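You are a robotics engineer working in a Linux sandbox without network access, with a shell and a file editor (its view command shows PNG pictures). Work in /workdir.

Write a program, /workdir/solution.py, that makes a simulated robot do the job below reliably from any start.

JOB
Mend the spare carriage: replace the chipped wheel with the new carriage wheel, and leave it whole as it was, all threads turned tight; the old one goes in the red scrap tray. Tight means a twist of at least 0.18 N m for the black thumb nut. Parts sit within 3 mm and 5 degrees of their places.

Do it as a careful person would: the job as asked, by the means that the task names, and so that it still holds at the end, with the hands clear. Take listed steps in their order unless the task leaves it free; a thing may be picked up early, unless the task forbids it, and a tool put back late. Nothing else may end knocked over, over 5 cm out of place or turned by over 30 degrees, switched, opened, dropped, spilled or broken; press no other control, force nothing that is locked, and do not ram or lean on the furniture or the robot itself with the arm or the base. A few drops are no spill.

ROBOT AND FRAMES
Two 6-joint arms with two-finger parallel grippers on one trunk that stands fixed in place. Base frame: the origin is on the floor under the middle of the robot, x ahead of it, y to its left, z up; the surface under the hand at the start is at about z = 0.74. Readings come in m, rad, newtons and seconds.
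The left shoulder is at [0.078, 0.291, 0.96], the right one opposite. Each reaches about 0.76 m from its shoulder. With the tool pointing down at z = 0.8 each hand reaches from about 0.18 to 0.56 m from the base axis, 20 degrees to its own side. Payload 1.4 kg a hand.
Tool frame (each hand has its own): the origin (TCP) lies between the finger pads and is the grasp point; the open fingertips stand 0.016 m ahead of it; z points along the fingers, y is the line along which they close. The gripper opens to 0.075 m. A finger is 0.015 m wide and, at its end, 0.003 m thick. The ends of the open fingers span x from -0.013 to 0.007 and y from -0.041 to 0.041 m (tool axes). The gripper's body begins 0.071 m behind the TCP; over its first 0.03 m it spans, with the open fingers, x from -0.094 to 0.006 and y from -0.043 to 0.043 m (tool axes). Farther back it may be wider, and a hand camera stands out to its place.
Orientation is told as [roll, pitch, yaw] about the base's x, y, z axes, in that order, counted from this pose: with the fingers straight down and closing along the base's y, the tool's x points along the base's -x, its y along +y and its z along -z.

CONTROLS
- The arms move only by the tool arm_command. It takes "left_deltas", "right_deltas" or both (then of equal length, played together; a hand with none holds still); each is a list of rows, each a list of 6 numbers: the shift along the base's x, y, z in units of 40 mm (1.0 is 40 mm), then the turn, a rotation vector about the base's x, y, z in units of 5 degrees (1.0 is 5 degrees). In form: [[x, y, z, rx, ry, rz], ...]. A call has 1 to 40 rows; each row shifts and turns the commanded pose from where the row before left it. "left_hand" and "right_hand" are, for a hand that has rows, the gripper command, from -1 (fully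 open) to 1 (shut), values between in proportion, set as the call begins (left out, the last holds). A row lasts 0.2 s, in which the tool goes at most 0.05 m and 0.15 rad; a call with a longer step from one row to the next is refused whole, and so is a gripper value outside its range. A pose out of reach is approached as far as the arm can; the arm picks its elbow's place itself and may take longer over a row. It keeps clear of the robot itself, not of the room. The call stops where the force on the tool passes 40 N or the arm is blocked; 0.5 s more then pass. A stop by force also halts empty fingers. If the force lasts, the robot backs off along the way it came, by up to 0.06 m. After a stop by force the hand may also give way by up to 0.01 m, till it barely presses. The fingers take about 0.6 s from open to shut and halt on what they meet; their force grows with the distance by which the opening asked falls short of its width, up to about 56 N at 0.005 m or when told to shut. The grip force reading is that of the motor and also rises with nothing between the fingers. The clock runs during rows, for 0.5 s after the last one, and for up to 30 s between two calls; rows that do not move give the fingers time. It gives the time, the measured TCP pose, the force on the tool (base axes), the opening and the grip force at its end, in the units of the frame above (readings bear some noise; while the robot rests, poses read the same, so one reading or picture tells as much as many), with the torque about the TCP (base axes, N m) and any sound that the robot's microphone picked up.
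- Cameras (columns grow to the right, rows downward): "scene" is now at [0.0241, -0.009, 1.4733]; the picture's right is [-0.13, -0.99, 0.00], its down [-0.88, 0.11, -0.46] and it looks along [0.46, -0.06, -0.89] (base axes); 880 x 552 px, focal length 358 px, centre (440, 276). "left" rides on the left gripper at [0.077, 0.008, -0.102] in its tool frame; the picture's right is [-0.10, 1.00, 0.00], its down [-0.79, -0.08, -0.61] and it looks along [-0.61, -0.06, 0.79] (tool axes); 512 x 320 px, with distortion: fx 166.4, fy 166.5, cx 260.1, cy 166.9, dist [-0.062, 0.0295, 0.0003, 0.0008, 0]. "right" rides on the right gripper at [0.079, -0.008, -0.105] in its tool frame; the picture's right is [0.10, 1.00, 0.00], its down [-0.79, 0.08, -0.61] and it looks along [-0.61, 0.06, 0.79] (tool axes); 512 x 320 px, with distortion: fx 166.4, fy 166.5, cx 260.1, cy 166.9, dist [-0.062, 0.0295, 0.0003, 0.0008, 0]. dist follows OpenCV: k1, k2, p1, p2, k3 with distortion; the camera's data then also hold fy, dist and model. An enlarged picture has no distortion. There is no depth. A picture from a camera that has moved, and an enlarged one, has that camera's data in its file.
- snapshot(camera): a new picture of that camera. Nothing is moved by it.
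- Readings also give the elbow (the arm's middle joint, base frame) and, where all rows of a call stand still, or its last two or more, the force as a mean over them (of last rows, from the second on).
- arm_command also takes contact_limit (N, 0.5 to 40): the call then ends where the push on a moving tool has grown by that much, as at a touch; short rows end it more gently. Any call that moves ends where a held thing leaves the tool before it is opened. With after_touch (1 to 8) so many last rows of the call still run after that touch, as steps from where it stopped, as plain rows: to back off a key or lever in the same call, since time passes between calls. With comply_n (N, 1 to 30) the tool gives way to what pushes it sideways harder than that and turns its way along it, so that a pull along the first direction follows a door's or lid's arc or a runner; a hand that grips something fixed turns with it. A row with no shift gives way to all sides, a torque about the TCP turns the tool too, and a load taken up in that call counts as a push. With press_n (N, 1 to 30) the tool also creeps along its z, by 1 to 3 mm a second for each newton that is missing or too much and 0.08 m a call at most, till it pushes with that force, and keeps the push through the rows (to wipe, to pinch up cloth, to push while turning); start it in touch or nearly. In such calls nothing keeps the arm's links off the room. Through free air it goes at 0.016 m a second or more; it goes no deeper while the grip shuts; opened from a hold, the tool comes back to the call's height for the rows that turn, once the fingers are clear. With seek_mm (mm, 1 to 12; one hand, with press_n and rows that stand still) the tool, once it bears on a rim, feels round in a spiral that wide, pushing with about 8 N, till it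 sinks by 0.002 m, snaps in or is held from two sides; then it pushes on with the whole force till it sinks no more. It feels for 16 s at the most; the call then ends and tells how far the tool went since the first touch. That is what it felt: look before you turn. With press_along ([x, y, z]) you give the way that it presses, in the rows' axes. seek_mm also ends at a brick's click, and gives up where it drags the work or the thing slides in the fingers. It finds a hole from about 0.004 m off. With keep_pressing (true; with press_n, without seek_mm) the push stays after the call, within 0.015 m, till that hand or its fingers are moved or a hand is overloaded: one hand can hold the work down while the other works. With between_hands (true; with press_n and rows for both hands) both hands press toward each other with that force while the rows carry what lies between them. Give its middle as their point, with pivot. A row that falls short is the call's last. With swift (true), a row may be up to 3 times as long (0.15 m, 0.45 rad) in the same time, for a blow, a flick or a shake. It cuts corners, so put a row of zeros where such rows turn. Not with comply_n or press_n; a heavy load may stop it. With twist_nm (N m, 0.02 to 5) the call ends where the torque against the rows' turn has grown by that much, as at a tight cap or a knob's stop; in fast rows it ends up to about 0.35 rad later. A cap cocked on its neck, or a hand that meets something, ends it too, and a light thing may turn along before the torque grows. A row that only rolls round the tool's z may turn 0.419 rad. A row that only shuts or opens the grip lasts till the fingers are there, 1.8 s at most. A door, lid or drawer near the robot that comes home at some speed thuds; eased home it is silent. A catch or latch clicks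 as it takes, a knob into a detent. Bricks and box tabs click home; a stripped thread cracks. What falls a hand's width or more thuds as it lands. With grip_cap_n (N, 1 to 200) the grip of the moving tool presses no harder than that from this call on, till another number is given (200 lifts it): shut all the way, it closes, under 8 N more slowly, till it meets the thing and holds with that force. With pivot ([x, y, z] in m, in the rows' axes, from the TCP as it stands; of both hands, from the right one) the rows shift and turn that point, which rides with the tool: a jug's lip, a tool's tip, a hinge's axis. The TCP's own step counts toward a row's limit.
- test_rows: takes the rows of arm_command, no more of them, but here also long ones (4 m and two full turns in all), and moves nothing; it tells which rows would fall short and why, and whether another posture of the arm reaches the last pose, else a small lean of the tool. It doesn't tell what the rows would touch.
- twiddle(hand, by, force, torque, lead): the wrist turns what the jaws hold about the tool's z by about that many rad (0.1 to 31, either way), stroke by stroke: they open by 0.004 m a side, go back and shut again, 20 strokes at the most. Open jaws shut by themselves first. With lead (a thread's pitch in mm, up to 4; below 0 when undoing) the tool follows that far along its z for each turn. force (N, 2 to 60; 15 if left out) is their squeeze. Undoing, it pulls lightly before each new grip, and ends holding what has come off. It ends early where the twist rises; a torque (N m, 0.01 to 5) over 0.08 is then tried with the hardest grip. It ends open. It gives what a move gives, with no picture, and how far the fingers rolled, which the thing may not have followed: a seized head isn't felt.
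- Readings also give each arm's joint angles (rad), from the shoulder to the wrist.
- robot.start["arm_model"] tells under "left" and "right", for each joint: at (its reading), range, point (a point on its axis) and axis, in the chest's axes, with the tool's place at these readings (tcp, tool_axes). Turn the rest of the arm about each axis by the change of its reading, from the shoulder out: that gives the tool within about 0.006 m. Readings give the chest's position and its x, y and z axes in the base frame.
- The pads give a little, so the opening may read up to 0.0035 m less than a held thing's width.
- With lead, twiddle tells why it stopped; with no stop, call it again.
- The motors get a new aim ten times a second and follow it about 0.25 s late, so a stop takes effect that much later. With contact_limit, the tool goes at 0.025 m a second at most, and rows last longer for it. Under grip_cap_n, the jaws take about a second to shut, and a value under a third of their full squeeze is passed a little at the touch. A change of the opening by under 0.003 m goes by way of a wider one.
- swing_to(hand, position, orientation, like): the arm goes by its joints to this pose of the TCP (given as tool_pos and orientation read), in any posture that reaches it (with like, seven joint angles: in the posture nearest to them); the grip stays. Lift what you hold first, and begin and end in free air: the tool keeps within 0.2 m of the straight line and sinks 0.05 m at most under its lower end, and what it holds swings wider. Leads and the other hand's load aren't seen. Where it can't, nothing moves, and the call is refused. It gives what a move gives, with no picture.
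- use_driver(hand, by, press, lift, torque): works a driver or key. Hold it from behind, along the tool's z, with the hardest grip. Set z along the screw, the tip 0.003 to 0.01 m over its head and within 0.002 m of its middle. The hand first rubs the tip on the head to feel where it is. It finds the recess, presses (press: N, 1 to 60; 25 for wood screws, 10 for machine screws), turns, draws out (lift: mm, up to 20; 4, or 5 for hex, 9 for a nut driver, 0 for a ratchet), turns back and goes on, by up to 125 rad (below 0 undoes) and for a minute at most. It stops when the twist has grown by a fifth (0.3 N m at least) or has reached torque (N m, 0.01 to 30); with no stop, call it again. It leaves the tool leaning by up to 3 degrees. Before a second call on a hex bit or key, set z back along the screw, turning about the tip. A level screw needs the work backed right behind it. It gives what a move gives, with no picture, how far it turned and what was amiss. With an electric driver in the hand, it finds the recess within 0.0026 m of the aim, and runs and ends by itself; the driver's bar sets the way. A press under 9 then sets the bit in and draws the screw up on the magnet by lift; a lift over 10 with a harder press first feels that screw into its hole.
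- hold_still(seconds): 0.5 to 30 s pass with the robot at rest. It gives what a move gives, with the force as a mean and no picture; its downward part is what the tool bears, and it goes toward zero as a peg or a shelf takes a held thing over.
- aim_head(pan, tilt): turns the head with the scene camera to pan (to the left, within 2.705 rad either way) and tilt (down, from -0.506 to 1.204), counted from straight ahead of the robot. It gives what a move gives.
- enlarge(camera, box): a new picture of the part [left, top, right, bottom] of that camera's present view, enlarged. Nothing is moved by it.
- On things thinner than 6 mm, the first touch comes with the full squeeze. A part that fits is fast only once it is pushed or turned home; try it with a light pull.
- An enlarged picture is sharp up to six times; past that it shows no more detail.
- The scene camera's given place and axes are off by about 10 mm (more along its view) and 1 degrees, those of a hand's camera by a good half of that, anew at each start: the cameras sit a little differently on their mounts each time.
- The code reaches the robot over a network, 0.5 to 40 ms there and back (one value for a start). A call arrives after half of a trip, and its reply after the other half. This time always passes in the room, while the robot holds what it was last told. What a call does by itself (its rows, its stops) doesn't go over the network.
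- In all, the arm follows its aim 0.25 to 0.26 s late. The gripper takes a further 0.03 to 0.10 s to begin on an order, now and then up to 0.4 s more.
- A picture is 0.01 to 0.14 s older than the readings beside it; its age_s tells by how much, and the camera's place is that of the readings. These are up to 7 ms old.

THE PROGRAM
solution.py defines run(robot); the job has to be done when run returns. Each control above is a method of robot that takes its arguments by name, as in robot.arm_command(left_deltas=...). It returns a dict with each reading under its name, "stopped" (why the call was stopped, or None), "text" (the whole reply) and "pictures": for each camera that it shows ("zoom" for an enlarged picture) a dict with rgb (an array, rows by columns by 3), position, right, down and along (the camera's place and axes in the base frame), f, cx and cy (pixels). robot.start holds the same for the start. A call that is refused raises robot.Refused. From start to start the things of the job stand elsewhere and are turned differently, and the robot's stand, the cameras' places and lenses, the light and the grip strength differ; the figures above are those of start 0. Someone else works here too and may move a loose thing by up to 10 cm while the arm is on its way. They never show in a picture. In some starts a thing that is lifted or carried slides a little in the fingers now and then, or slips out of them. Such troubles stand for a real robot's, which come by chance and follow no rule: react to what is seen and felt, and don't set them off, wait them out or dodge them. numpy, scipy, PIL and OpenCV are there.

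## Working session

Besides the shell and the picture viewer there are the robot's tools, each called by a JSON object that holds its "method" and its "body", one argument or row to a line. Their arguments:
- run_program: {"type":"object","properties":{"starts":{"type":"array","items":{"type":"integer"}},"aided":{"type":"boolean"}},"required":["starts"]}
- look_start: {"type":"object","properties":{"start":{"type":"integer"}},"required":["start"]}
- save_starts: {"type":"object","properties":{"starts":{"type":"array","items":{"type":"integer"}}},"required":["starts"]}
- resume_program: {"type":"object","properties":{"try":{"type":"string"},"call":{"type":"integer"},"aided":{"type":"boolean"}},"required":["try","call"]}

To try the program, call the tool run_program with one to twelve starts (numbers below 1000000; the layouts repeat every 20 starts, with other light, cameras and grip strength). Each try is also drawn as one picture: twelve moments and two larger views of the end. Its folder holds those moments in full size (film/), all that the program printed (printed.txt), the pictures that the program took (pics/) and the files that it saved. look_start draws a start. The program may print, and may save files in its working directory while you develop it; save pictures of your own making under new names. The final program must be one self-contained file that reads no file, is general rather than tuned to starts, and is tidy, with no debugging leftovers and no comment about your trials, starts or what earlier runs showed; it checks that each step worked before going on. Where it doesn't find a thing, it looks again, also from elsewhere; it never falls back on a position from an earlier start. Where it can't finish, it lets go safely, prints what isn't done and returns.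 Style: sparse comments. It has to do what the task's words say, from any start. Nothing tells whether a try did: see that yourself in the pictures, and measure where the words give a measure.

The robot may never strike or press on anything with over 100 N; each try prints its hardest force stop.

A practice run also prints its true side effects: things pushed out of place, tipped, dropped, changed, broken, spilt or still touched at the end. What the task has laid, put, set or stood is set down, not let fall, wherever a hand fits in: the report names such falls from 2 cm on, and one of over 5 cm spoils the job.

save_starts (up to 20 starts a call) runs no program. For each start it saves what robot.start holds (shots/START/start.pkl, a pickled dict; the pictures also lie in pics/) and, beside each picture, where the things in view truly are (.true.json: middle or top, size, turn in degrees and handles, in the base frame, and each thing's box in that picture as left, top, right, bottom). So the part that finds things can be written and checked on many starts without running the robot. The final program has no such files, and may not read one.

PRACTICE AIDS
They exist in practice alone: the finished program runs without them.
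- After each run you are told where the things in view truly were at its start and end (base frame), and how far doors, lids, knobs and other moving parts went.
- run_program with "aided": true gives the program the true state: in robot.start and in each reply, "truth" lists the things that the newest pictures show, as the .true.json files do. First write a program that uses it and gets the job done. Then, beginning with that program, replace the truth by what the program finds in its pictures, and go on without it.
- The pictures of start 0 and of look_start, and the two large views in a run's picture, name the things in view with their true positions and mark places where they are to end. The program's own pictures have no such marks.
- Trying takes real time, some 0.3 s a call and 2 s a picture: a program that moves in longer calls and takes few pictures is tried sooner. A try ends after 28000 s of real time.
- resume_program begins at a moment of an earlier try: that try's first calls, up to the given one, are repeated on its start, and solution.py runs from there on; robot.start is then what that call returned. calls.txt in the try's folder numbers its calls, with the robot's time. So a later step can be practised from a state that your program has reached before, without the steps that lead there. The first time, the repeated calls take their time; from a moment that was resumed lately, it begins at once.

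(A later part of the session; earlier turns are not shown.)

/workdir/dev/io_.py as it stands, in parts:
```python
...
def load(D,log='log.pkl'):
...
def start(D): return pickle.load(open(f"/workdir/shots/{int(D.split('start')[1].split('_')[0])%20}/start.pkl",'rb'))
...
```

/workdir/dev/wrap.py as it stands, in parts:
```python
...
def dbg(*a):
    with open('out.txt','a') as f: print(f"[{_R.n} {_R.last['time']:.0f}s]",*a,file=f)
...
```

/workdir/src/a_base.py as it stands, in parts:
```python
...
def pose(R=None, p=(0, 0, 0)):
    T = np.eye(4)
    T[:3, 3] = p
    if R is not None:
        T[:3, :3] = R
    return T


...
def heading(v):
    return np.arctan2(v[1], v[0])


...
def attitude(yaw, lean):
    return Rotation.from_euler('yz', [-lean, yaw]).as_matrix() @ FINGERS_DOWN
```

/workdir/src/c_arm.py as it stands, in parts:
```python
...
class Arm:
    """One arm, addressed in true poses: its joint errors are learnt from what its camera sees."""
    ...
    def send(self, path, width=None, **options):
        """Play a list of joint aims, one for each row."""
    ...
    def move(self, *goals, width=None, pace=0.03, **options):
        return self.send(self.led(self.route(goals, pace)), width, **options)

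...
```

```bash
cd /workdir && cat runs/008_start1/out.txt | cut -c1-200 | sed -n 60,170p; cat dev/io_.py dev/tile.py; ls runs runs/008_start1
```

```text
[104 208s] back [ 1.06  0.42  2.54 -2.13 -6.47  3.92]
[106 213s] grip 0.0266 34.8 [ 1.16 -0.58  0.85 -4.28 -5.89  2.66]
[107 217s] stroke 11 [ 1.48  0.56  1.07 11.73 -3.05 -2.53] [-0.04  0.04 -0.04] [-1.   2.1  0.2] [([0.445, 0.092, 0.815], 50.0, 0), ([0.516, 0.021, 0.81], -45.0, 0)]
[108 218s] pull 0.0266 [ 0.89  1.77  2.34 13.24  1.76  5.17] [ -0.6   0.4 -11.6] [  3.69  36.41  21.68 -34.6   16.42  -3.86] [([0.445, 0.092, 0.815], 50.0, 0), ([0.516, 0.021, 0.81], -45.0, 0)]
[111 224s] back [ 1.96 -0.67  3.14 -0.78 -8.24 -1.58]
[113 228s] grip 0.027 35.2 [ 1.36 -0.77  1.04 -0.78 -8.26 -3.58]
[114 232s] stroke 12 [ 1.49  0.57  1.08  9.25 -4.83  0.73] [ 0.07  0.15 -0.05] [0.  0.7 0.5] [([0.445, 0.092, 0.815], 148.0, 0), ([0.516, 0.021, 0.81], -45.0, 0)]
[115 232s] look 0.86 [ 0.27  0.05  0.41  0.67 -2.5  -0.92]
[116 233s] pull 0.027 [ 1.47  2.13  2.67 12.65 -3.19  7.8 ] [ -1.4   0.7 -11. ] [  2.85  33.06  26.28 -40.14  18.58  -2.19] [([0.445, 0.092, 0.815], 149.0, 0), ([0.516, 0.021, 0.81], -45.0, 0)]
[119 240s] back [  2.    -0.11   2.46  -2.97 -10.97   6.47]
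[121 244s] grip 0.0267 34.9 [ 1.5   0.1   0.85  0.09 -5.5   2.29]
[122 248s] stroke 13 [  1.85   0.61   0.91  10.23 -11.52  -5.38] [ 0.01  0.1  -0.05] [0.1 0.8 4.2] [([0.445, 0.092, 0.815], -115.0, 0), ([0.516, 0.021, 0.81], -45.0, 0)]
[123 249s] pull 0.0267 [ 1.87  1.83  2.2   8.38 -5.69  4.54] [ 2.1 -0.7 -8. ] [  2.26  31.48  31.26 -48.49  15.41  -5.89] [([0.445, 0.092, 0.815], -115.0, 0), ([0.516, 0.021, 0.81], -45.0, 0)]
[126 256s] back [ 1.6   0.01  1.95 -2.21 -4.   -0.22]
[128 260s] grip 0.0262 35.6 [ 1.5   0.5   0.14  1.08 -5.33  1.3 ]
[129 264s] stroke 14 [ 1.34  0.61  0.49  9.38 -5.58 -9.21] [ 0.01 -0.14 -0.03] [-2.   1.5 -0.7] [([0.445, 0.092, 0.816], -17.0, 0), ([0.516, 0.021, 0.81], -45.0, 0)]
[130 265s] pull 0.0262 [ 1.47  1.63  1.59  8.97 -4.39  6.78] [ -0.5  -1.6 -10.1] [  2.99  32.78  31.45 -47.98  15.8   -2.82] [([0.445, 0.092, 0.816], -16.0, 0), ([0.516, 0.021, 0.81], -45.0, 0)]
[133 271s] back [ 1.09 -0.4   1.75 -0.46 -2.63  1.56]
[135 276s] grip 0.0268 34.9 [ 0.99  0.4  -0.36  0.58 -2.51 -2.42]
[136 280s] stroke 15 [ 0.95  0.61 -0.1   6.04 -1.38 -7.79] [ 0.1   0.16 -0.07] [0.3 0.4 0.3] [([0.445, 0.092, 0.816], 82.0, 0), ([0.516, 0.021, 0.81], -45.0, 0)]
[137 280s] look 0.86 [-0.09 -0.31 -0.29 -0.28  0.45  0.17]
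[138 281s] pull 0.0268 [-0.14  0.9   0.59  6.65  2.59 -2.16] [  0.9   0.3 -11.8] [ -1.26  34.35  32.81 -47.23   9.2   -9.78] [([0.445, 0.092, 0.816], 82.0, 0), ([0.516, 0.021, 0.81], -45.0, 0)]
[142 286s] look 0.93 [-1.08 -2.   -0.28  3.59  0.19 -1.55]
[146 293s] down 0.7554008617632479 [-1.8 -0.9  5.9] [([0.445, 0.092, 0.816], 82.0, 0), ([0.516, 0.021, 0.81], -45.0, 0)]
[149 295s] [([0.445, 0.092, 0.816], 82.0, 0), ([0.516, 0.021, 0.81], -45.0, 0)]
[153 302s] look 0.95 [-0.26  1.58 -0.13  1.35 -0.16  0.55]
[155 307s] True
[156 307s] look 0.94 [-0.17 -0.22 -0.63  3.51  2.6  -0.94]
[157 311s] back [ 2.64  0.59  2.32  1.6  -3.5   4.56]
[159 316s] grip 0.0262 35.1 [-0.46 -0.11 -1.88 -1.3  10.76  4.79]
[160 317s]  t [ 0.09 -0.14 -0.07] [ 0.3 -0.9  0.4] [ -3.95  15.94 -11.1    7.72 -16.49 -14.52] [([0.445, 0.092, 0.816], 82.0, 0), ([0.516, 0.021, 0.81], -43.0, 0)]
[161 318s]  t [-0.02 -0.03 -0.07] [ 0.4 -0.2  0.2] [ -2.99  14.3   -8.13   4.65 -13.36 -11.2 ] [([0.445, 0.092, 0.816], 82.0, 0), ([0.516, 0.021, 0.81], -40.0, 0)]
[162 318s]  t [-0.03  0.02 -0.02] [ 1.3 -0.5  1. ] [ -2.44  15.71 -11.95   7.56 -12.03  -9.88] [([0.445, 0.092, 0.816], 82.0, 0), ([0.516, 0.021, 0.81], -37.0, 0)]
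[163 319s]  t [-0.15  0.05 -0.1 ] [ 2.2 -0.1  0.3] [ -2.74  16.19 -12.96   8.45 -13.67 -12.87] [([0.445, 0.092, 0.816], 82.0, 0), ([0.516, 0.021, 0.81], -34.0, 0)]
[164 320s]  t [ 0.01 -0.09 -0.06] [0.1 0.7 1.1] [ -3.62  16.86 -12.35   8.27 -16.48 -14.74] [([0.445, 0.092, 0.816], 82.0, 0), ([0.516, 0.021, 0.81], -31.0, 0)]
[165 321s]  t [-0.04  0.06 -0.08] [ 1.3 -1.4  0.8] [ -2.96  15.67 -11.87   7.73 -12.77 -14.6 ] [([0.445, 0.092, 0.816], 82.0, 0), ([0.516, 0.021, 0.811], -28.0, 0)]
[166 325s] stroke 0 [-1.02 -0.66 -1.28 -1.05  1.75 -2.2 ] [-0.03  0.02 -0.03] [-2.   1.2  0.1] [([0.445, 0.092, 0.816], 82.0, 0), ([0.516, 0.021, 0.811], 52.0, 0)]
[167 325s] look 0.86 [ 1.51  0.82 -0.04 -4.24 -0.25  1.73]
[168 326s] pull 0.0262 [ 0.5   0.16  0.07 -5.84  3.46  4.52] [ 1.   2.3 -8.9] [ -6.85  25.63  43.96 -53.81 -11.04  -3.29] [([0.445, 0.092, 0.816], 82.0, 0), ([0.516, 0.021, 0.811], 53.0, 0)]
[171 332s] back [ 0.28  0.22  3.31 -1.7  -2.97  1.48]
[173 337s] grip 0.0268 34.9 [ 0.87  0.53 -1.11  3.62 -5.06 -2.21]
[174 341s] stroke 1 [ 0.78 -0.24  0.13  2.62  3.53 -1.63] [-0.18  0.03 -0.08] [-0.4  0.1  2.3] [([0.445, 0.092, 0.816], 82.0, 0), ([0.516, 0.021, 0.811], 152.0, 0)]
[175 342s] pull 0.0267 [0.4  0.06 1.   3.03 8.92 8.19] [  0.4   2.4 -10.8] [ -5.07  39.64  12.17 -25.06  -5.5    0.98] [([0.445, 0.092, 0.816], 82.0, 0), ([0.516, 0.021, 0.811], 152.0, 0)]
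[178 348s] back [ 1.18  0.42  3.51 -2.36 -5.79  4.74]
[180 353s] grip 0.027 34.6 [ 0.88  0.72  1.99  2.25 -2.44  3.51]
[181 357s] stroke 2 [ 0.17  0.15  1.95  3.64 -0.39 -6.6 ] [-0.27 -0.26 -0.06] [-3.5  4.1  0. ] [([0.445, 0.092, 0.816], 82.0, 0), ([0.516, 0.021, 0.811], -111.0, 0)]
[182 358s] pull 0.027 [0.5  0.05 3.54 0.82 3.12 2.52] [ 1.9  1.1 -6.8] [ -2.98  27.52  26.48 -35.3    1.15  -5.02] [([0.445, 0.092, 0.816], 82.0, 0), ([0.516, 0.021, 0.811], -111.0, 0)]
[185 364s] back [ 1.68  0.83  3.81 -3.54 -4.16  0.89]
[187 369s] grip 0.0264 34.3 [ 1.08  0.73  2.39  2.29 -2.49 -1.48]
[188 373s] stroke 3 [ 0.78  0.25  2.95  5.23 -3.06 -5.14] [ 0.35  0.13 -0.02] [-0.4 -0.6  0.7] [([0.445, 0.092, 0.816], 82.0, 0), ([0.516, 0.021, 0.812], -14.0, 0)]
[189 373s] look 0.87 [-0.14 -0.05  0.14  0.    0.49 -0.61]
[190 374s] pull 0.0264 [ 0.85  0.3   4.16  5.73  2.76 -0.94] [-0.9  2.2 -9.1] [ -1.21  30.56  18.32 -29.14   7.67  -9.31] [([0.445, 0.092, 0.816], 82.0, 0), ([0.516, 0.021, 0.812], -14.0, 0)]
[193 381s] back [ 1.11 -0.58  4.16 -1.4  -9.56  3.82]
[195 386s] grip 0.0264 33.8 [ 0.8   0.73 -0.05  1.99 -4.55  3.74]
[196 390s] stroke 4 [ 0.34 -0.09  0.44  4.9   9.76 -1.59] [-0.26 -0.26 -0.03] [-3.4  3.7  0.2] [([0.445, 0.092, 0.816], 82.0, 0), ([0.516, 0.021, 0.812], 85.0, 0)]
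[197 391s] pull 0.0262 [ 0.55 -0.09  2.22  5.24 11.97  2.82] [ 2.7 -0.4 -6.7] [ -5.15  43.97 -11.28 -13.9   -6.9   -4.61] [([0.445, 0.092, 0.816], 82.0, 0), ([0.516, 0.021, 0.812], 86.0, 0)]
[200 397s] back [  1.81  -0.37   4.47  -3.78 -14.48  -1.06]
[202 402s] grip 0.0268 33.8 [ 0.2   0.84 -1.26  1.67 -1.89 -0.52]
[203 406s] stroke 5 [-0.65 -0.6  -0.56  2.56 11.32  3.55] [-0.27 -0.21 -0.06] [-0.3  2.3  0.4] [([0.445, 0.092, 0.816], 82.0, 0), ([0.516, 0.021, 0.812], -176.0, 0)]
[204 406s] pull 0.027 [-0.25 -0.1   1.28 10.19 18.4   2.71] [ 3.  -0.7 -7.5] [ -2.2   52.91 -15.99   0.08  -6.23  10.17] [([0.445, 0.092, 0.816], 82.0, 0), ([0.516, 0.021, 0.812], -176.0, 0)]
[207 412s] back [ 2.12 -0.97  6.56 -4.35 -9.99 -1.19]
[209 417s] grip 0.0268 35.2 [ 1.21  0.24  3.14 -0.41 -1.27 -2.96]
[210 421s] stroke 6 [ 0.64 -0.1   3.16  6.65  2.94 -5.52] [-0.19  0.05 -0.06] [-2.9  3.3 -0.4] [([0.445, 0.092, 0.816], 82.0, 0), ([0.516, 0.021, 0.813], -80.0, 0)]
[211 421s] look 0.88 [ 0.25  0.32  0.19 -1.3  -0.14  1.01]
[212 422s] pull 0.0268 [1.21 0.02 5.46 1.75 2.01 4.79] [ 3.  -0.4 -9.8] [ -5.06  29.78  14.63 -25.53   3.9   -3.29] [([0.445, 0.092, 0.816], 82.0, 0), ([0.516, 0.021, 0.813], -79.0, 0)]
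[215 429s] back [ 1.13 -1.1   6.46 -3.55 -6.8   2.14]
[219 438s] grip 0.0262 35.1 [ 0.71  1.   -0.85  3.25 -4.94  6.77]
[220 442s] stroke 7 [ 0.09 -0.08 -0.27  3.57  9.65  0.42] [-0.15  0.04 -0.02] [-0.8  1.9  0.3] [([0.445, 0.092, 0.816], 82.0, 0), ([0.516, 0.021, 0.813], 18.0, 0)]
[221 443s] pull 0.0262 [ 0.2   0.43  0.77  7.01 17.89  8.87] [ 0.6  2.2 -7.7] [ -5.99  52.05 -12.36  -3.22  -7.27   3.1 ] [([0.445, 0.092, 0.816], 82.0, 0), ([0.516, 0.021, 0.813], 18.0, 0)]
[224 449s] back [  1.83  -0.89   6.27  -4.7  -13.39  -1.89]
[227 456s] grip 0.0268 34.3 [ 1.2  -0.48 -3.05  0.31 -5.4  -0.24]
[228 461s] stroke 8 [ 1.27  0.23 -2.54  4.07  0.42 -3.34] [-0.06 -0.06 -0.07] [-3.2  3.6  0.2] [([0.445, 0.092, 0.816], 82.0, 0), ([0.516, 0.021, 0.814], 115.0, 0)]
[229 462s] pull 0.0268 [ 1.39  0.53 -1.05  3.49  2.48  6.65] [ 1.1  1.  -9.5] [ -5.63  36.27  28.09 -43.77   6.97  -2.32] [([0.445, 0.092, 0.816], 82.0, 0), ([0.516, 0.021, 0.814], 116.0, 0)]
[232 468s] back [ 1.23 -0.9   3.87 -5.53 -7.07  2.13]
[236 478s] grip 0.027 35.4 [ 1.51 -0.28 -1.15 -1.65 -5.69 -2.25]
[237 482s] stroke 9 [ 1.68  0.73 -0.44  3.83  1.38 -2.35] [-0.06  0.13 -0.01] [ 0.2  1.4 -1.1] [([0.445, 0.092, 0.816], 82.0, 0), ([0.516, 0.021, 0.814], -147.0, 0)]
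[238 482s] look 0.88 [-0.07 -0.26 -0.59  0.73  0.27  0.86]
[239 483s] pull 0.027 [1.43 0.27 0.06 4.25 2.71 4.5 ] [ 2.7  1.2 -9.3] [ -5.16  36.73  22.78 -38.93   6.25  -4.19] [([0.445, 0.092, 0.816], 82.0, 0), ([0.516, 0.021, 0.814], -147.0, 0)]
[242 489s] back [ 1.61 -0.47  5.39 -3.79 -8.92  1.85]
[244 494s] grip 0.0266 34.8 [ 0.8   0.43  1.97  0.92 -6.47  1.04]
[245 498s] stroke 10 [ 0.31  0.15  2.4   3.84 -2.74 -9.32] [ 0.24  0.09 -0.01] [-1.4  1.3  0. ] [([0.445, 0.092, 0.816], 82.0, 0), ([0.516, 0.021, 0.814], -51.0, 0)]
[246 499s] pull 0.0266 [ 0.43  0.15  3.74  5.97  7.18 -2.27] [ 0.3  1.6 -8.6] [ -1.4   34.16  12.32 -23.21   5.09 -10.09] [([0.445, 0.092, 0.816], 82.0, 0), ([0.516, 0.021, 0.814], -51.0, 0)]
[249 505s] back [ 1.21 -0.26  4.59 -4.99 -7.29 -3.  ]
[252 512s] grip 0.0266 34.3 [ 0.99  0.94 -1.96  4.82  2.28 -0.7 ]
[253 516s] stroke 11 [ 0.12 -0.34 -0.93 -0.98  8.53  0.72] [-0.24  0.02 -0.03] [ 0.4  1.2 -0.4] [([0.445, 0.092, 0.816], 82.0, 0), ([0.516, 0.021, 0.815], 48.0, 0)]
[254 517s] pull 0.0266 [-0.07  0.06 -0.26  1.53 13.33  2.38] [ -0.2   1.9 -10. ] [ -5.96  39.98  15.93 -28.28 -10.87   0.02] [([0.445, 0.092, 0.816], 82.0, 0), ([0.516, 0.021, 0.815], 48.0, 0)]
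[257 523s] back [  1.01  -0.29   4.58   1.37 -10.04   2.72]
[261 533s] grip 0.027 34.5 [ 0.78  1.14 -2.14  3.78 -5.19  0.64]
[262 537s] stroke 12 [-0.29 -0.25 -1.83  1.35  6.99 -5.42] [-0.09  0.05 -0.08] [-2.5  2.2 -0.4] [([0.445, 0.092, 0.816], 82.0, 0), ([0.516, 0.021, 0.815], 145.0, 0)]
[263 537s] look 0.86 [-0.01  0.12  0.52 -1.28 -0.39 -2.98]
[264 538s] pull 0.027 [-0.27 -0.23 -0.14 -0.2  10.85  4.  ] [-2.   2.4 -8.8] [ -5.25  35.88  23.65 -34.15 -10.29  -2.37] [([0.445, 0.092, 0.816], 82.0, 0), ([0.516, 0.021, 0.815], 146.0, 0)]
[267 544s] back [ 0.93  0.12  3.51 -2.92 -4.67  3.76]
[269 549s] grip 0.0267 34.6 [ 0.91  0.83 -0.32  4.03 -3.76  0.83]
[270 553s] stroke 13 [ 0.41 -0.03 -0.02  2.08  6.09 -7.54] [0.   0.08 0.02] [-3.   2.8 -0.2] [([0.445, 0.092, 0.816], 82.0, 0), ([0.516, 0.021, 0.815], -118.0, 0)]
[271 554s] pull 0.0267 [ 0.54  0.17  1.84  3.34 11.75  3.69] [ 4.3 -0.1 -4.9] [ -5.99  41.1    5.61 -19.17  -8.25  -4.14] [([0.445, 0.092, 0.816], 82.0, 0), ([0.516, 0.021, 0.815], -117.0, 0)]
[274 560s] back [ 2.04 -0.17  4.7  -4.86 -4.98 -0.25]
[276 565s] grip 0.0262 35.3 [ 1.11  1.03 -0.42  4.05 -3.8  -1.16]
[277 569s] stroke 14 [ 0.12 -0.23  0.27  2.61  7.39 -0.11] [-0.08  0.   -0.03] [0.3 0.9 0. ] [([0.445, 0.092, 0.816], 82.0, 0), ([0.516, 0.021, 0.816], -19.0, 0)]
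[278 570s] pull 0.0262 [ 0.04  0.17  1.32  4.53 14.22  8.52] [-0.8  2.  -7.4] [ -5.42  44.53   0.52 -12.93  -7.2    1.7 ] [([0.445, 0.092, 0.816], 82.0, 0), ([0.516, 0.021, 0.816], -18.0, 0)]
[281 576s] back [ 0.83 -0.78  4.12 -4.29 -9.45 -0.13]
[283 581s] grip 0.0268 35.0 [ 1.12 -0.87  0.19 -0.8  -5.34 -1.79]
[284 585s] stroke 15 [1.52 0.28 0.46 8.09 0.57 1.71] [-0.08  0.13 -0.06] [-1.8  3.6 -0.5] [([0.445, 0.092, 0.816], 82.0, 0), ([0.516, 0.021, 0.816], 80.0, 0)]
[285 585s] look 0.89 [ 0.14  0.15 -0.05  0.4   0.25  2.15]
[286 586s] pull 0.0267 [1.88 0.43 2.08 9.47 4.23 6.68] [ 2.4  0.3 -6.8] [ -4.71  43.75   0.86 -19.27  11.89   4.61] [([0.445, 0.092, 0.816], 82.0, 0), ([0.516, 0.021, 0.816], 80.0, 0)]
[290 591s] look 0.97 [-2.59 -2.38 -0.14  4.95 -0.37 -1.17]
[294 599s] down 0.7554523036068198 [-1.2  0.2  6.3] [([0.445, 0.092, 0.816], 82.0, 0), ([0.516, 0.021, 0.816], 80.0, 0)]
[297 601s] [([0.445, 0.092, 0.816], 82.0, 0), ([0.516, 0.021, 0.816], 80.0, 0)]
import sys,glob,json,pickle,os
sys.path.insert(0,'/workdir/dev')
import numpy as np,cv2
from PIL import Image
def load(D,log='log.pkl'):
    L=pickle.load(open(D+'/'+log,'rb'))
    fs=sorted((f for f in glob.glob(D+'/pics/*.png') if not os.path.basename(f).startswith('000')),key=lambda f:int(os.path.basename(f).split('_')[0]))
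    P=[l for l in L if l[1] in('enlarge','snapshot')]
    fs=fs[len(fs)-len(P):]
    out=[]
    for l,f in zip(P,fs):
        pic=dict(list(l[3]['pictures'].values())[0]);pic['rgb']=np.array(Image.open(f).convert('RGB'))
        out.append(dict(n=l[0],name=l[1],cam=l[2]['camera'],pic=pic,last=l[4],file=f,truth=l[3].get('truth')))
    return out
def start(D): return pickle.load(open(f"/workdir/shots/{int(D.split('start')[1].split('_')[0])%20}/start.pkl",'rb'))
def carr(D):
    s=int(D.split('start')[1].split('_')[0])%20
    c=[t for t in json.load(open(f'/workdir/shots/{s}/pics/000_scene.true.json'))['things'] if 'cover' in t['name']][0]['centre']
    a=np.sqrt(.5);u,v=round((c[0]-c[1])*a,2),round((c[0]+c[1])*a,2)
    T=np.eye(4);T[:2,:2]=[[a,a],[-a,a]];T[:3,3]=[(u+v)*a,(v-u)*a,0.74];return T
def tile(ims,cols,out='/workdir/dev/t.png'):
    h=max(i.shape[0] for i in ims);w=max(i.shape[1] for i in ims)
    M=np.zeros((h*((len(ims)+cols-1)//cols),w*cols,3),np.uint8)
    for k,i in enumerate(ims): M[k//cols*h:k//cols*h+i.shape[0],k%cols*w:k%cols*w+i.shape[1]]=i
    Image.fromarray(M).save(out)
import sys
from PIL import Image,ImageDraw
out=sys.argv[1]; cols=int(sys.argv[2]); fs=sys.argv[3:]
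ims=[Image.open(f).convert('RGB') for f in fs]
w=max(i.width for i in ims);h=max(i.height for i in ims)
rows=(len(ims)+cols-1)//cols
M=Image.new('RGB',(w*cols,h*rows))
for k,(i,f) in enumerate(zip(ims,fs)):
    ImageDraw.Draw(i).text((3,3),'/'.join(f.split('/')[-3:]).replace('/pics',''),fill=(255,255,0))
    M.paste(i,((k%cols)*w,(k//cols)*h))
M.save(out)
runs:
002_start0
003_start0
004_start0
005_start0
006_start0
006_start2
006_start5
007_start0
007_start1
007_start11
007_start2
007_start4
007_start5
007_start7
007_start8
008_start1

runs/008_start1:
calls.txt
film
film.png
log.pkl
out.txt
pics
printed.txt
solution.py
start.pkl
```

View /workdir/runs/008_start1/film.png

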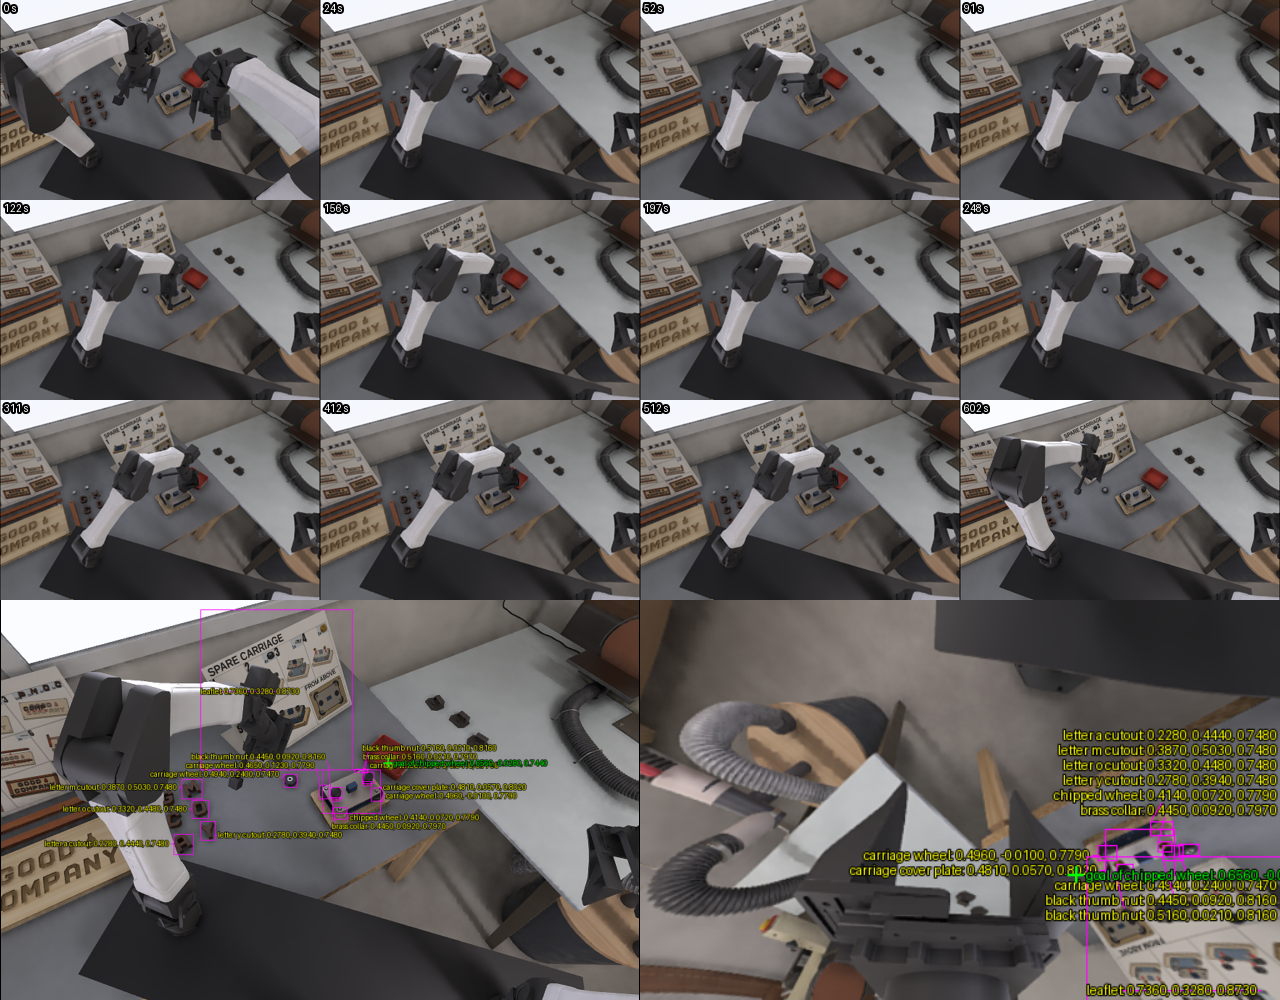

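```bash
cd /workdir && ls runs/008_start1/pics | tail -20; cat shots/1/pics/000_scene.true.json | head -c 3500; python3 -c "
import pickle
s=pickle.load(open('shots/0/start.pkl','rb'))
print(s['arm_model']['left'])
"
```

```text
200_zoom.json
200_zoom.png
225_zoom.json
225_zoom.png
249_zoom.json
249_zoom.png
278_zoom.json
278_zoom.png
305_zoom.json
305_zoom.png
329_zoom.json
329_zoom.png
334_zoom.json
334_zoom.png
335_zoom.json
335_zoom.png
342_zoom.json
342_zoom.png
344_zoom.json
344_zoom.png
{"time_s": 0.0, "things": [{"name": "carriage wheel", "centre": [0.494, 0.24, 0.747], "size": [0.039, 0.039, 0.014], "yaw": -86.0, "tilt": 0, "foot_top_z": [0.74, 0.754], "box": [389, 241, 407, 258]}, {"name": "carriage wheel", "centre": [0.496, -0.01, 0.779], "size": [0.039, 0.039, 0.014], "yaw": -45.0, "tilt": 0, "foot_top_z": [0.772, 0.786], "box": [510, 259, 527, 277]}, {"name": "carriage wheel", "centre": [0.547, 0.041, 0.779], "size": [0.039, 0.039, 0.014], "yaw": -45.0, "tilt": 0, "foot_top_z": [0.772, 0.786], "box": [488, 233, 506, 239]}, {"name": "carriage wheel", "centre": [0.465, 0.123, 0.779], "size": [0.039, 0.039, 0.014], "yaw": -45.0, "tilt": 0, "foot_top_z": [0.772, 0.786], "box": [439, 255, 451, 274]}, {"name": "carriage cover plate", "centre": [0.481, 0.057, 0.802], "size": [0.136, 0.09, 0.03], "yaw": -45.0, "tilt": 0, "foot_top_z": [0.787, 0.817], "box": [443, 234, 523, 294]}, {"name": "black thumb nut", "centre": [0.445, 0.092, 0.81], "size": [0.028, 0.027, 0.017], "yaw": -45.0, "tilt": 0, "foot_top_z": [0.802, 0.819], "box": [454, 260, 469, 276]}, {"name": "black thumb nut", "centre": [0.516, 0.021, 0.81], "size": [0.028, 0.027, 0.017], "yaw": -45.0, "tilt": 0, "foot_top_z": [0.802, 0.819], "box": [498, 239, 513, 255]}, {"name": "chipped wheel", "centre": [0.414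, 0.072, 0.779], "size": [0.039, 0.039, 0.014], "yaw": -45.0, "tilt": 0, "foot_top_z": [0.772, 0.786], "box": [457, 286, 477, 302]}, {"name": "red scrap tray", "top": [0.656, -0.028, 0.744], "size": [0.096, 0.116], "yaw": -25.0}, {"name": "letter y cutout", "centre": [0.278, 0.394, 0.748], "size": [0.034, 0.044, 0.016], "yaw": -51.0, "tilt": 0, "foot_top_z": [0.74, 0.756], "box": [274, 305, 295, 331]}, {"name": "letter a cutout", "centre": [0.228, 0.444, 0.748], "size": [0.034, 0.044, 0.016], "yaw": -35.0, "tilt": 0, "foot_top_z": [0.74, 0.756], "box": [237, 323, 265, 351]}, {"name": "letter o cutout", "centre": [0.332, 0.448, 0.748], "size": [0.034, 0.044, 0.016], "yaw": -50.0, "tilt": 0, "foot_top_z": [0.74, 0.756], "box": [263, 276, 286, 301]}, {"name": "letter c cutout", "centre": [0.282, 0.499, 0.748], "size": [0.034, 0.044, 0.016], "yaw": -57.0, "tilt": 0, "foot_top_z": [0.74, 0.756], "box": [228, 291, 250, 316]}, {"name": "letter m cutout", "centre": [0.387, 0.503, 0.748], "size": [0.038, 0.044, 0.016], "yaw": -41.0, "tilt": 0, "foot_top_z": [0.74, 0.756], "box": [249, 247, 277, 274]}]}{'at': [0.44733, 0.11257, 0.0, 1.68494, 1.3364, 1.56382, 0.4475], 'range': [[-2.58309, 3.01942], [-1.53589, 2.05949], [0.0, 0.0], [0.03491, 3.05433], [-1.53589, 1.53589], [0.03491, 3.10669], [-2.05949, 2.05949]], 'point': [[0.06, 0.3, -0.0409], [0.078, 0.2913, 0.0], [0.078, 0.2913, 0.0], [0.1048, 0.2785, 0.2623], [0.3322, 0.1694, 0.2657], [0.3683, 0.1521, 0.192], [0.3328, 0.1689, 0.1564]], 'axis': [[0.0, 0.0, -1.0], [0.4325, 0.9016, 0.0], [0.0, 0.0, 0.0], [0.4325, 0.9016, 0.0], [0.4325, 0.9016, 0.0], [0.9016, -0.4325, 0.0075], [-0.0037, 0.0096, 0.9999]], 'slides': [False, False, False, False, False, False, False], 'tcp': [0.2893, 0.1676, 0.0252], 'tool_axes': [[-1.0, -0.0002, -0.0037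], [-0.0001, 1.0, -0.0096], [0.0037, -0.0096, -0.9999]]}
```

```bash
cd /workdir && ls dev runs/003_start0 runs/004_start0 runs/005_start0; for r in 003 004 005; do echo == $r; tail -n 32 runs/${r}_start0/solution.py | cut -c1-220; done
```

```text
dev:
a1.py
a10.py
a11.py
a2.py
a3.py
a4.py
a5.py
a6.py
a7.py
a8.py
a9.py
ba.py
e1.py
e2.py
e3.py
e4.py
e5.py
geo.py
he.pkl
io_.py
kd.pkl
kin.py
lib0.py
lib1.py
m0.png
m1.png
m2.png
m3.png
m4.png
mont.py
poses.pkl
t.png
t2.png
tile.py
vis.py
wrap.py

runs/003_start0:
calls.txt
film
film.png
pics
printed.txt
solution.py

runs/004_start0:
calls.txt
film
film.png
log.pkl
pics
printed.txt
solution.py

runs/005_start0:
calls.txt
film
film.png
log.pkl
pics
printed.txt
solution.py
== 003
import numpy as np, pickle
from PIL import Image
def proj(p,X):
    d=np.array(X)-p['position']
    z=d@p['along']
    return np.array([p['cx']+p['f']*(d@p['right'])/z,p['cy']+p['f']*(d@p['down'])/z])
def run(robot):
    s=robot.start
    dl=(np.array([0.2,0.5,1.0])-s['left_tool_pos'])/0.04/10
    dr=(np.array([0.25,-0.35,1.0])-s['right_tool_pos'])/0.04/10
    r=robot.arm_command(left_deltas=[list(dl)+[0,0,0]]*10,right_deltas=[list(dr)+[0,0,0]]*10)
    print(r['text'],r.keys(),r['pictures'].keys())
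    r=robot.snapshot(camera='scene')
    print(r['text'],r.keys())
    p=r['pictures']['scene']
    T={t['name']:t for t in s['truth']}
    u=proj(p,T['leaflet']['centre'])
    z=robot.enlarge(camera='scene',box=[int(u[0]-130),int(u[1]-130),int(u[0]+130),int(u[1]+130)])
    print(z['text'],{k:(v if k!='rgb' else v.shape) for k,v in z['pictures']['zoom'].items()})
    for a in (-1,1):
      for b in (-1,1):
        z=robot.enlarge(camera='scene',box=[int(u[0]+a*45-60),int(u[1]+b*50-60),int(u[0]+a*45+60),int(u[1]+b*50+60)])
    u=proj(p,T['carriage cover plate']['centre'])
    z=robot.enlarge(camera='scene',box=[int(u[0]-73),int(u[1]-46),int(u[0]+73),int(u[1]+56)])
    print(z['text'],{k:(v if k!='rgb' else v.shape) for k,v in z['pictures']['zoom'].items()})
    z=robot.enlarge(camera='left',box=[156,100,356,300])
    print(z['text'],{k:(v if k!='rgb' else v.shape) for k,v in z['pictures']['zoom'].items()})
    z=robot.enlarge(camera='left',box=[0,0,512,320])
    print(z['text'],{k:(v if k!='rgb' else v.shape) for k,v in z['pictures']['zoom'].items()})
== 004
        rows=[list(d/n/0.04)+list(np.degrees(w)/n/5)]*n+[[0]*6]*still
        kw[h+'_deltas']=rows
        if grip is not None: kw[h+'_hand']=grip
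        return s.call('arm_command',**kw)
    def go(s,h,p,R=None,**kw):
        p0,Rn=s.pose(h)
        w=np.zeros(3) if R is None else Rot.from_matrix(R@Rn.T).as_rotvec()
        return s.rel(h,np.array(p)-p0,w,**kw)
    def zoom(s,cam,u,half):
        return s.call('enlarge',camera=cam,box=[int(u[0]-half*1.6),int(u[1]-half),int(u[0]+half*1.6),int(u[1]+half)])['pictures']['zoom']
def G(w): return float(1-2*w/0.075)
def run(robot):
    b=Bot(robot); s=robot.start
    T={t['name']:t for t in s['truth']}
    c=np.array(T['carriage cover plate']['centre'])
    sc=s['pictures']['scene']
    b.go('right',[0.25,-0.35,1.0]); b.show('right')
    h='left'
    for k in range(3):
        b.rel(h,[0,0,0]); b.show(h,'zero')
    for k in range(8):
        b.rel(h,[0.0005,0,0]); b.show(h,'x+.5')
    for k in range(8):
        b.rel(h,[-0.0005,0,0]); b.show(h,'x-.5')
    for z in (0.92,0.87,0.85):
        b.go(h,[c[0],c[1],z],ori([0,0,-np.pi/4])); b.show(h,'go')
        b.call('snapshot',camera=h)
        b.zoom('scene',proj(sc,[c[0],c[1],0.83]),70)
    for w in (0.075,0.05,0.03,0.015,0.0):
        b.rel(h,[0,0,0],grip=G(w),still=3); b.show(h,'grip')
        b.zoom(h,(260,167),80)
    b.save()
== 005
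        if grip is not None: kw[h+'_hand']=grip
        return s.call('arm_command',**kw)
    def go(s,h,p,R=None,**kw):
        p0,Rn=s.pose(h)
        w=np.zeros(3) if R is None else Rot.from_matrix(R@Rn.T).as_rotvec()
        return s.rel(h,np.array(p)-p0,w,**kw)
    def zoom(s,cam,u,half):
        return s.call('enlarge',camera=cam,box=[int(u[0]-half*1.6),int(u[1]-half),int(u[0]+half*1.6),int(u[1]+half)])['pictures']['zoom']
def G(w): return float(1-2*w/0.075)
def run(robot):
    b=Bot(robot); s=robot.start
    T={t['name']:t for t in s['truth']}
    c=np.array(T['carriage cover plate']['centre'])
    b.go('right',[0.25,-0.35,1.0])
    h='left'
    cmd=np.array([c[0],c[1],0.9]); Rc=ori([0,0,-np.pi/4])
    def sh(tag):
        p,R=b.pose(h)
        print(b.n,tag,b.last['time'],'err mm',((p-cmd)*1000).round(1),'deg',np.degrees(Rot.from_matrix(R@Rc.T).as_rotvec()).round(2),'F',b.last[h+'_contact_force'],b.last[h+'_joint angles'])
    b.go(h,cmd,Rc); sh('go')
    for k in range(3): b.call('hold_still',seconds=2); sh('hold')
    for k in range(4): b.rel(h,[0,0,0],still=5); sh('zero')
    for d in ([.01,0,0],[0,.01,0],[0,0,-.02],[0,0,.02],[-.003,0,0],[0,-.003,0],[0,0,-.003]):
        cmd=cmd+d; b.rel(h,d); sh(str(d))
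        b.call('hold_still',seconds=2); sh('hold')
        for k in range(2): b.rel(h,[0,0,0],still=5); sh('zero')
    for d in ([.01,0,0],[0,.01,0],[0,0,-.02],[0,0,.02],[-.003,0,0],[0,-.003,0],[0,0,-.003]):
        cmd=cmd+d; b.rel(h,d,n=10); sh('slow'+str(d))
        b.rel(h,[0,0,0],still=15); sh('zero')
    b.rel(h,[0,0,0],grip=0.5,still=3); sh('grip')
    b.rel(h,[0,0,0],grip=-0.5,still=3); sh('grip')
    b.save()
```

```bash
cd /workdir && cat dev/e3.py | tail -40 | cut -c1-220; echo; cat dev/e4.py | tail -50 | cut -c1-220; ls runs/006_start0 runs/007_start0; head -c 5000 runs/006_start0/printed.txt
```

```text
def run(robot):
    b=Bot(robot); s=robot.start
    T={t['name']:t for t in s['truth']}
    c=np.array(T['carriage cover plate']['centre'])
    b.go('right',[0.25,-0.35,1.0])
    h='left'; A=Arm(b,h)
    rng=np.random.default_rng(1)
    def alt(a,bb,n): return np.linspace(a,bb,n)*(-1)**np.arange(n)
    amp=[10,36,-30,18,10,15]
    designs={'none':[], 'a8':alt(1,.25,8),'a6big':alt(1.5,.3,6),'a12':alt(1.2,.25,12),'slow':np.repeat(alt(1,.3,6),2)}
    k=0
    for yaw in (-45,0,-90,30,-45):
        for name,sch in designs.items():
            p=np.array([c[0],c[1],0.875])+rng.uniform(-1,1,3)*[.03,.03,.02]
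            R=ori([*(rng.uniform(-1,1,2)*.12),np.radians(yaw)])
            A.path(A.line(p,R)+A.dither(p,R,amp,sch))
            print(b.n,name,'err',(A.err()*1000).round(0),((b.pose(h)[0]-p)*1000).round(1))
            if k%2==0: b.zoom(h,(255,118),90)
            k+=1
    b.save()

def run(robot):
    b=Bot(robot); s=robot.start
    T={t['name']:t for t in s['truth']}
    c=np.array(T['carriage cover plate']['centre'])
    rng=np.random.default_rng(1)
    AR={h:Arm(b,h) for h in ('left','right')}
    def park(A):
        sg=1 if A.h=='left' else -1
        A.path(A.line([0.25,sg*.42,1.0],R0))
    def Rt(yaw,lean,roll=0): return Rot.from_euler('xyz',[roll,-lean,yaw],degrees=True).as_matrix()@R0
    def alt(a,bb,n): return np.linspace(a,bb,n)*(-1)**np.arange(n)
    amp=[10,36,-30,18,10,15]
    designs=[('none',[]),('a8',alt(1,.25,8)),('a6big',alt(1.5,.3,6)),('slow',np.repeat(alt(1,.3,6),2)),('a8big',alt(2,.3,8))]
    park(AR['right'])
    for h in ('left','right'):
        A=AR[h];base=A.K.pt[0]
        az=np.degrees(np.arctan2(c[1]-base[1],c[0]-base[0]));e=np.array([np.cos(np.radians(az)),np.sin(np.radians(az)),0]);sd=np.array([-e[1],e[0],0])
        plan=[(-.1,0,.9,0,20),(-.03,0,.86,0,28),(-.05,0.03,.86,40,25),(-.05,-.03,.86,-40,25),(-.15,0,.82,0,15),(-.12,.12,.82,-30,20),(-.12,-.12,.82,30,20),(-.06,0,.86,0,35),(-.08,0,.86,60,15),(-.08,0,.86,-60,15)]
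        for k,(r,t,z,yaw,lean) in enumerate(plan):
            if h=='right': 
                r-=0.03
                if k>6: break
            p=c+r*e+t*sd;p[2]=z+0.02;R=Rt(az+yaw,lean)
            name,sch=designs[k%5]
            rr=A.path(A.line(p,R)+A.dither(p,R,amp,sch))
            print(b.n,name,'err',(A.err()*1000).round(0),((b.pose(h)[0]-p)*1000).round(1),'reach' in rr['text'],file=open('out.txt','a'))
            b.zoom(h,(255,128),90)
        A.path(A.line([0.33,0.27,.87] if h=='left' else [.3,.03,.87],Rt(-20 if h=='left' else 80,10)))
        for w in (0.075,0.04,0.012):
            A.path([(A.p,A.R)]*3,grip=G(w))
            b.zoom(h,(260,190),55)
        if h=='left': b.zoom(h,(262,165),27)
        park(A)
    b.save()
runs/006_start0:
calls.txt
film
film.png
log.pkl
pics
printed.txt
solution.py

runs/007_start0:
calls.txt
film
film.png
log.pkl
out.txt
pics
printed.txt
solution.py
2 none err [ -2. -14.  14.  -3.  -5.   7.] [-2.1  1.1  2.1]
4 a8 err [ 3.  4. 10. -8.  1.  1.] [-1.5 -0.2 -4. ]
5 a6big err [ 4.  1. 10. -7.  2.  2.] [-1.8 -0.7 -2.9]
7 a12 err [  2.   3.  10. -10.   4.   2.] [-0.7  0.1 -3.9]
8 slow err [   1.  -72.  140. -240.  -11.   -1.] [ 26.5 -23.8  -7.8]
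10 none err [  8. -14.  43. -36.   6.  -4.] [-2.4 -1.6 -4.9]
11 a8 err [  7. -37.  81. -55.   1.   2.] [-4.  -0.8 -3.5]
13 a6big err [  4. -26.  61. -47.   1.   3.] [-2.7 -0.5 -3.7]
14 a12 err [  0. -26.  57. -42.  -1.   3.] [-2.4  0.9 -3.3]
16 slow err [  4. -29.  49. -40.  -2.   5.] [-2.  -1.7 -0.2]
17 none err [ -8.  18.  -4.   7. -22.   9.] [-2.5  1.3 -6.8]
19 a8 err [ -3.  -6.  19.  -9. -19.  -2.] [-3.6  0.5 -3. ]
20 a6big err [  0. -11.  30. -13. -19.   1.] [-5.   0.6 -3.4]
22 a12 err [ -1. -10.  23. -12. -19.  -3.] [-3.6 -0.3 -2.1]
23 slow err [ -3.  -8.  18. -10. -19.  -4.] [-2.5 -0.  -1.7]
25 none err [  9.  -3.  25. -19.  12.  -4.] [-3.2 -0.  -5.3]
26 a8 err [  5. -23.  41. -34.  11.   3.] [-1.1  0.3 -1.2]
28 a6big err [  6. -18.  35. -28.  10.   6.] [-2.8  0.7 -1.9]
29 a12 err [  4. -18.  38. -31.   9.   3.] [-2.1  0.8 -2.1]
31 slow err [  4. -20.  42. -29.  10.   5.] [-2.7  1.2 -2.3]
32 none err [ -8. -43.  60. -96. -18.   4.] [11.  -7.3  1.2]
34 a8 err [ -4. -19.  36. -25. -10.  -4.] [-2.2  2.  -1.3]
35 a6big err [ -2. -25.  48. -29.  -7.  -6.] [-2.4  2.  -1.1]
37 a12 err [ -3. -20.  44. -34. -10.  -6.] [-2.1  1.3 -2.9]
38 slow err [ -3. -19.  44. -27. -10.  -1.] [-3.4  1.5 -3. ]
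```

```bash
cd /workdir && cat > dev/e6.py <<'E'
def run(robot):
    B=Arm(robot,'right');A=Arm(robot,'left')
    B.move(pose(attitude(-.7,0),[.22,-.44,1.]))
    A.move(pose(attitude(.9,0),[.19,.47,1.]))
    robot.aim_head(pan=0.15,tilt=1.03)
    robot.snapshot(camera='scene')
    robot.enlarge(camera='scene',box=[200,126,680,426])
    for p in ([.33,.2,.9],[.5,.05,.9]):
        p=np.array(p)
        A.move(pose(attitude(heading(p-A.base),.35),p+[0,0,.02]),pose(attitude(heading(p-A.base),.35),p))
        q0=A.q;S=np.array([1.5,4,-4,3,1.5,2.5])*1e-3
        for s in [0]+[1]*12+[-1]*16+[.3]*0:
            A.send([A.aim+s*S]);dbg((A.aim-q0)*1000,(A.q-q0)*1000,(A.aim-A.q)*1000)
        for s in [-.3]*6:
            A.send([A.aim+s*S]);dbg((A.aim-q0)*1000,(A.q-q0)*1000,(A.aim-A.q)*1000)
E
cat src/a_base.py src/b_vision.py src/c_arm.py dev/e6.py dev/wrap.py > solution.py
```

```text
(no output)
```

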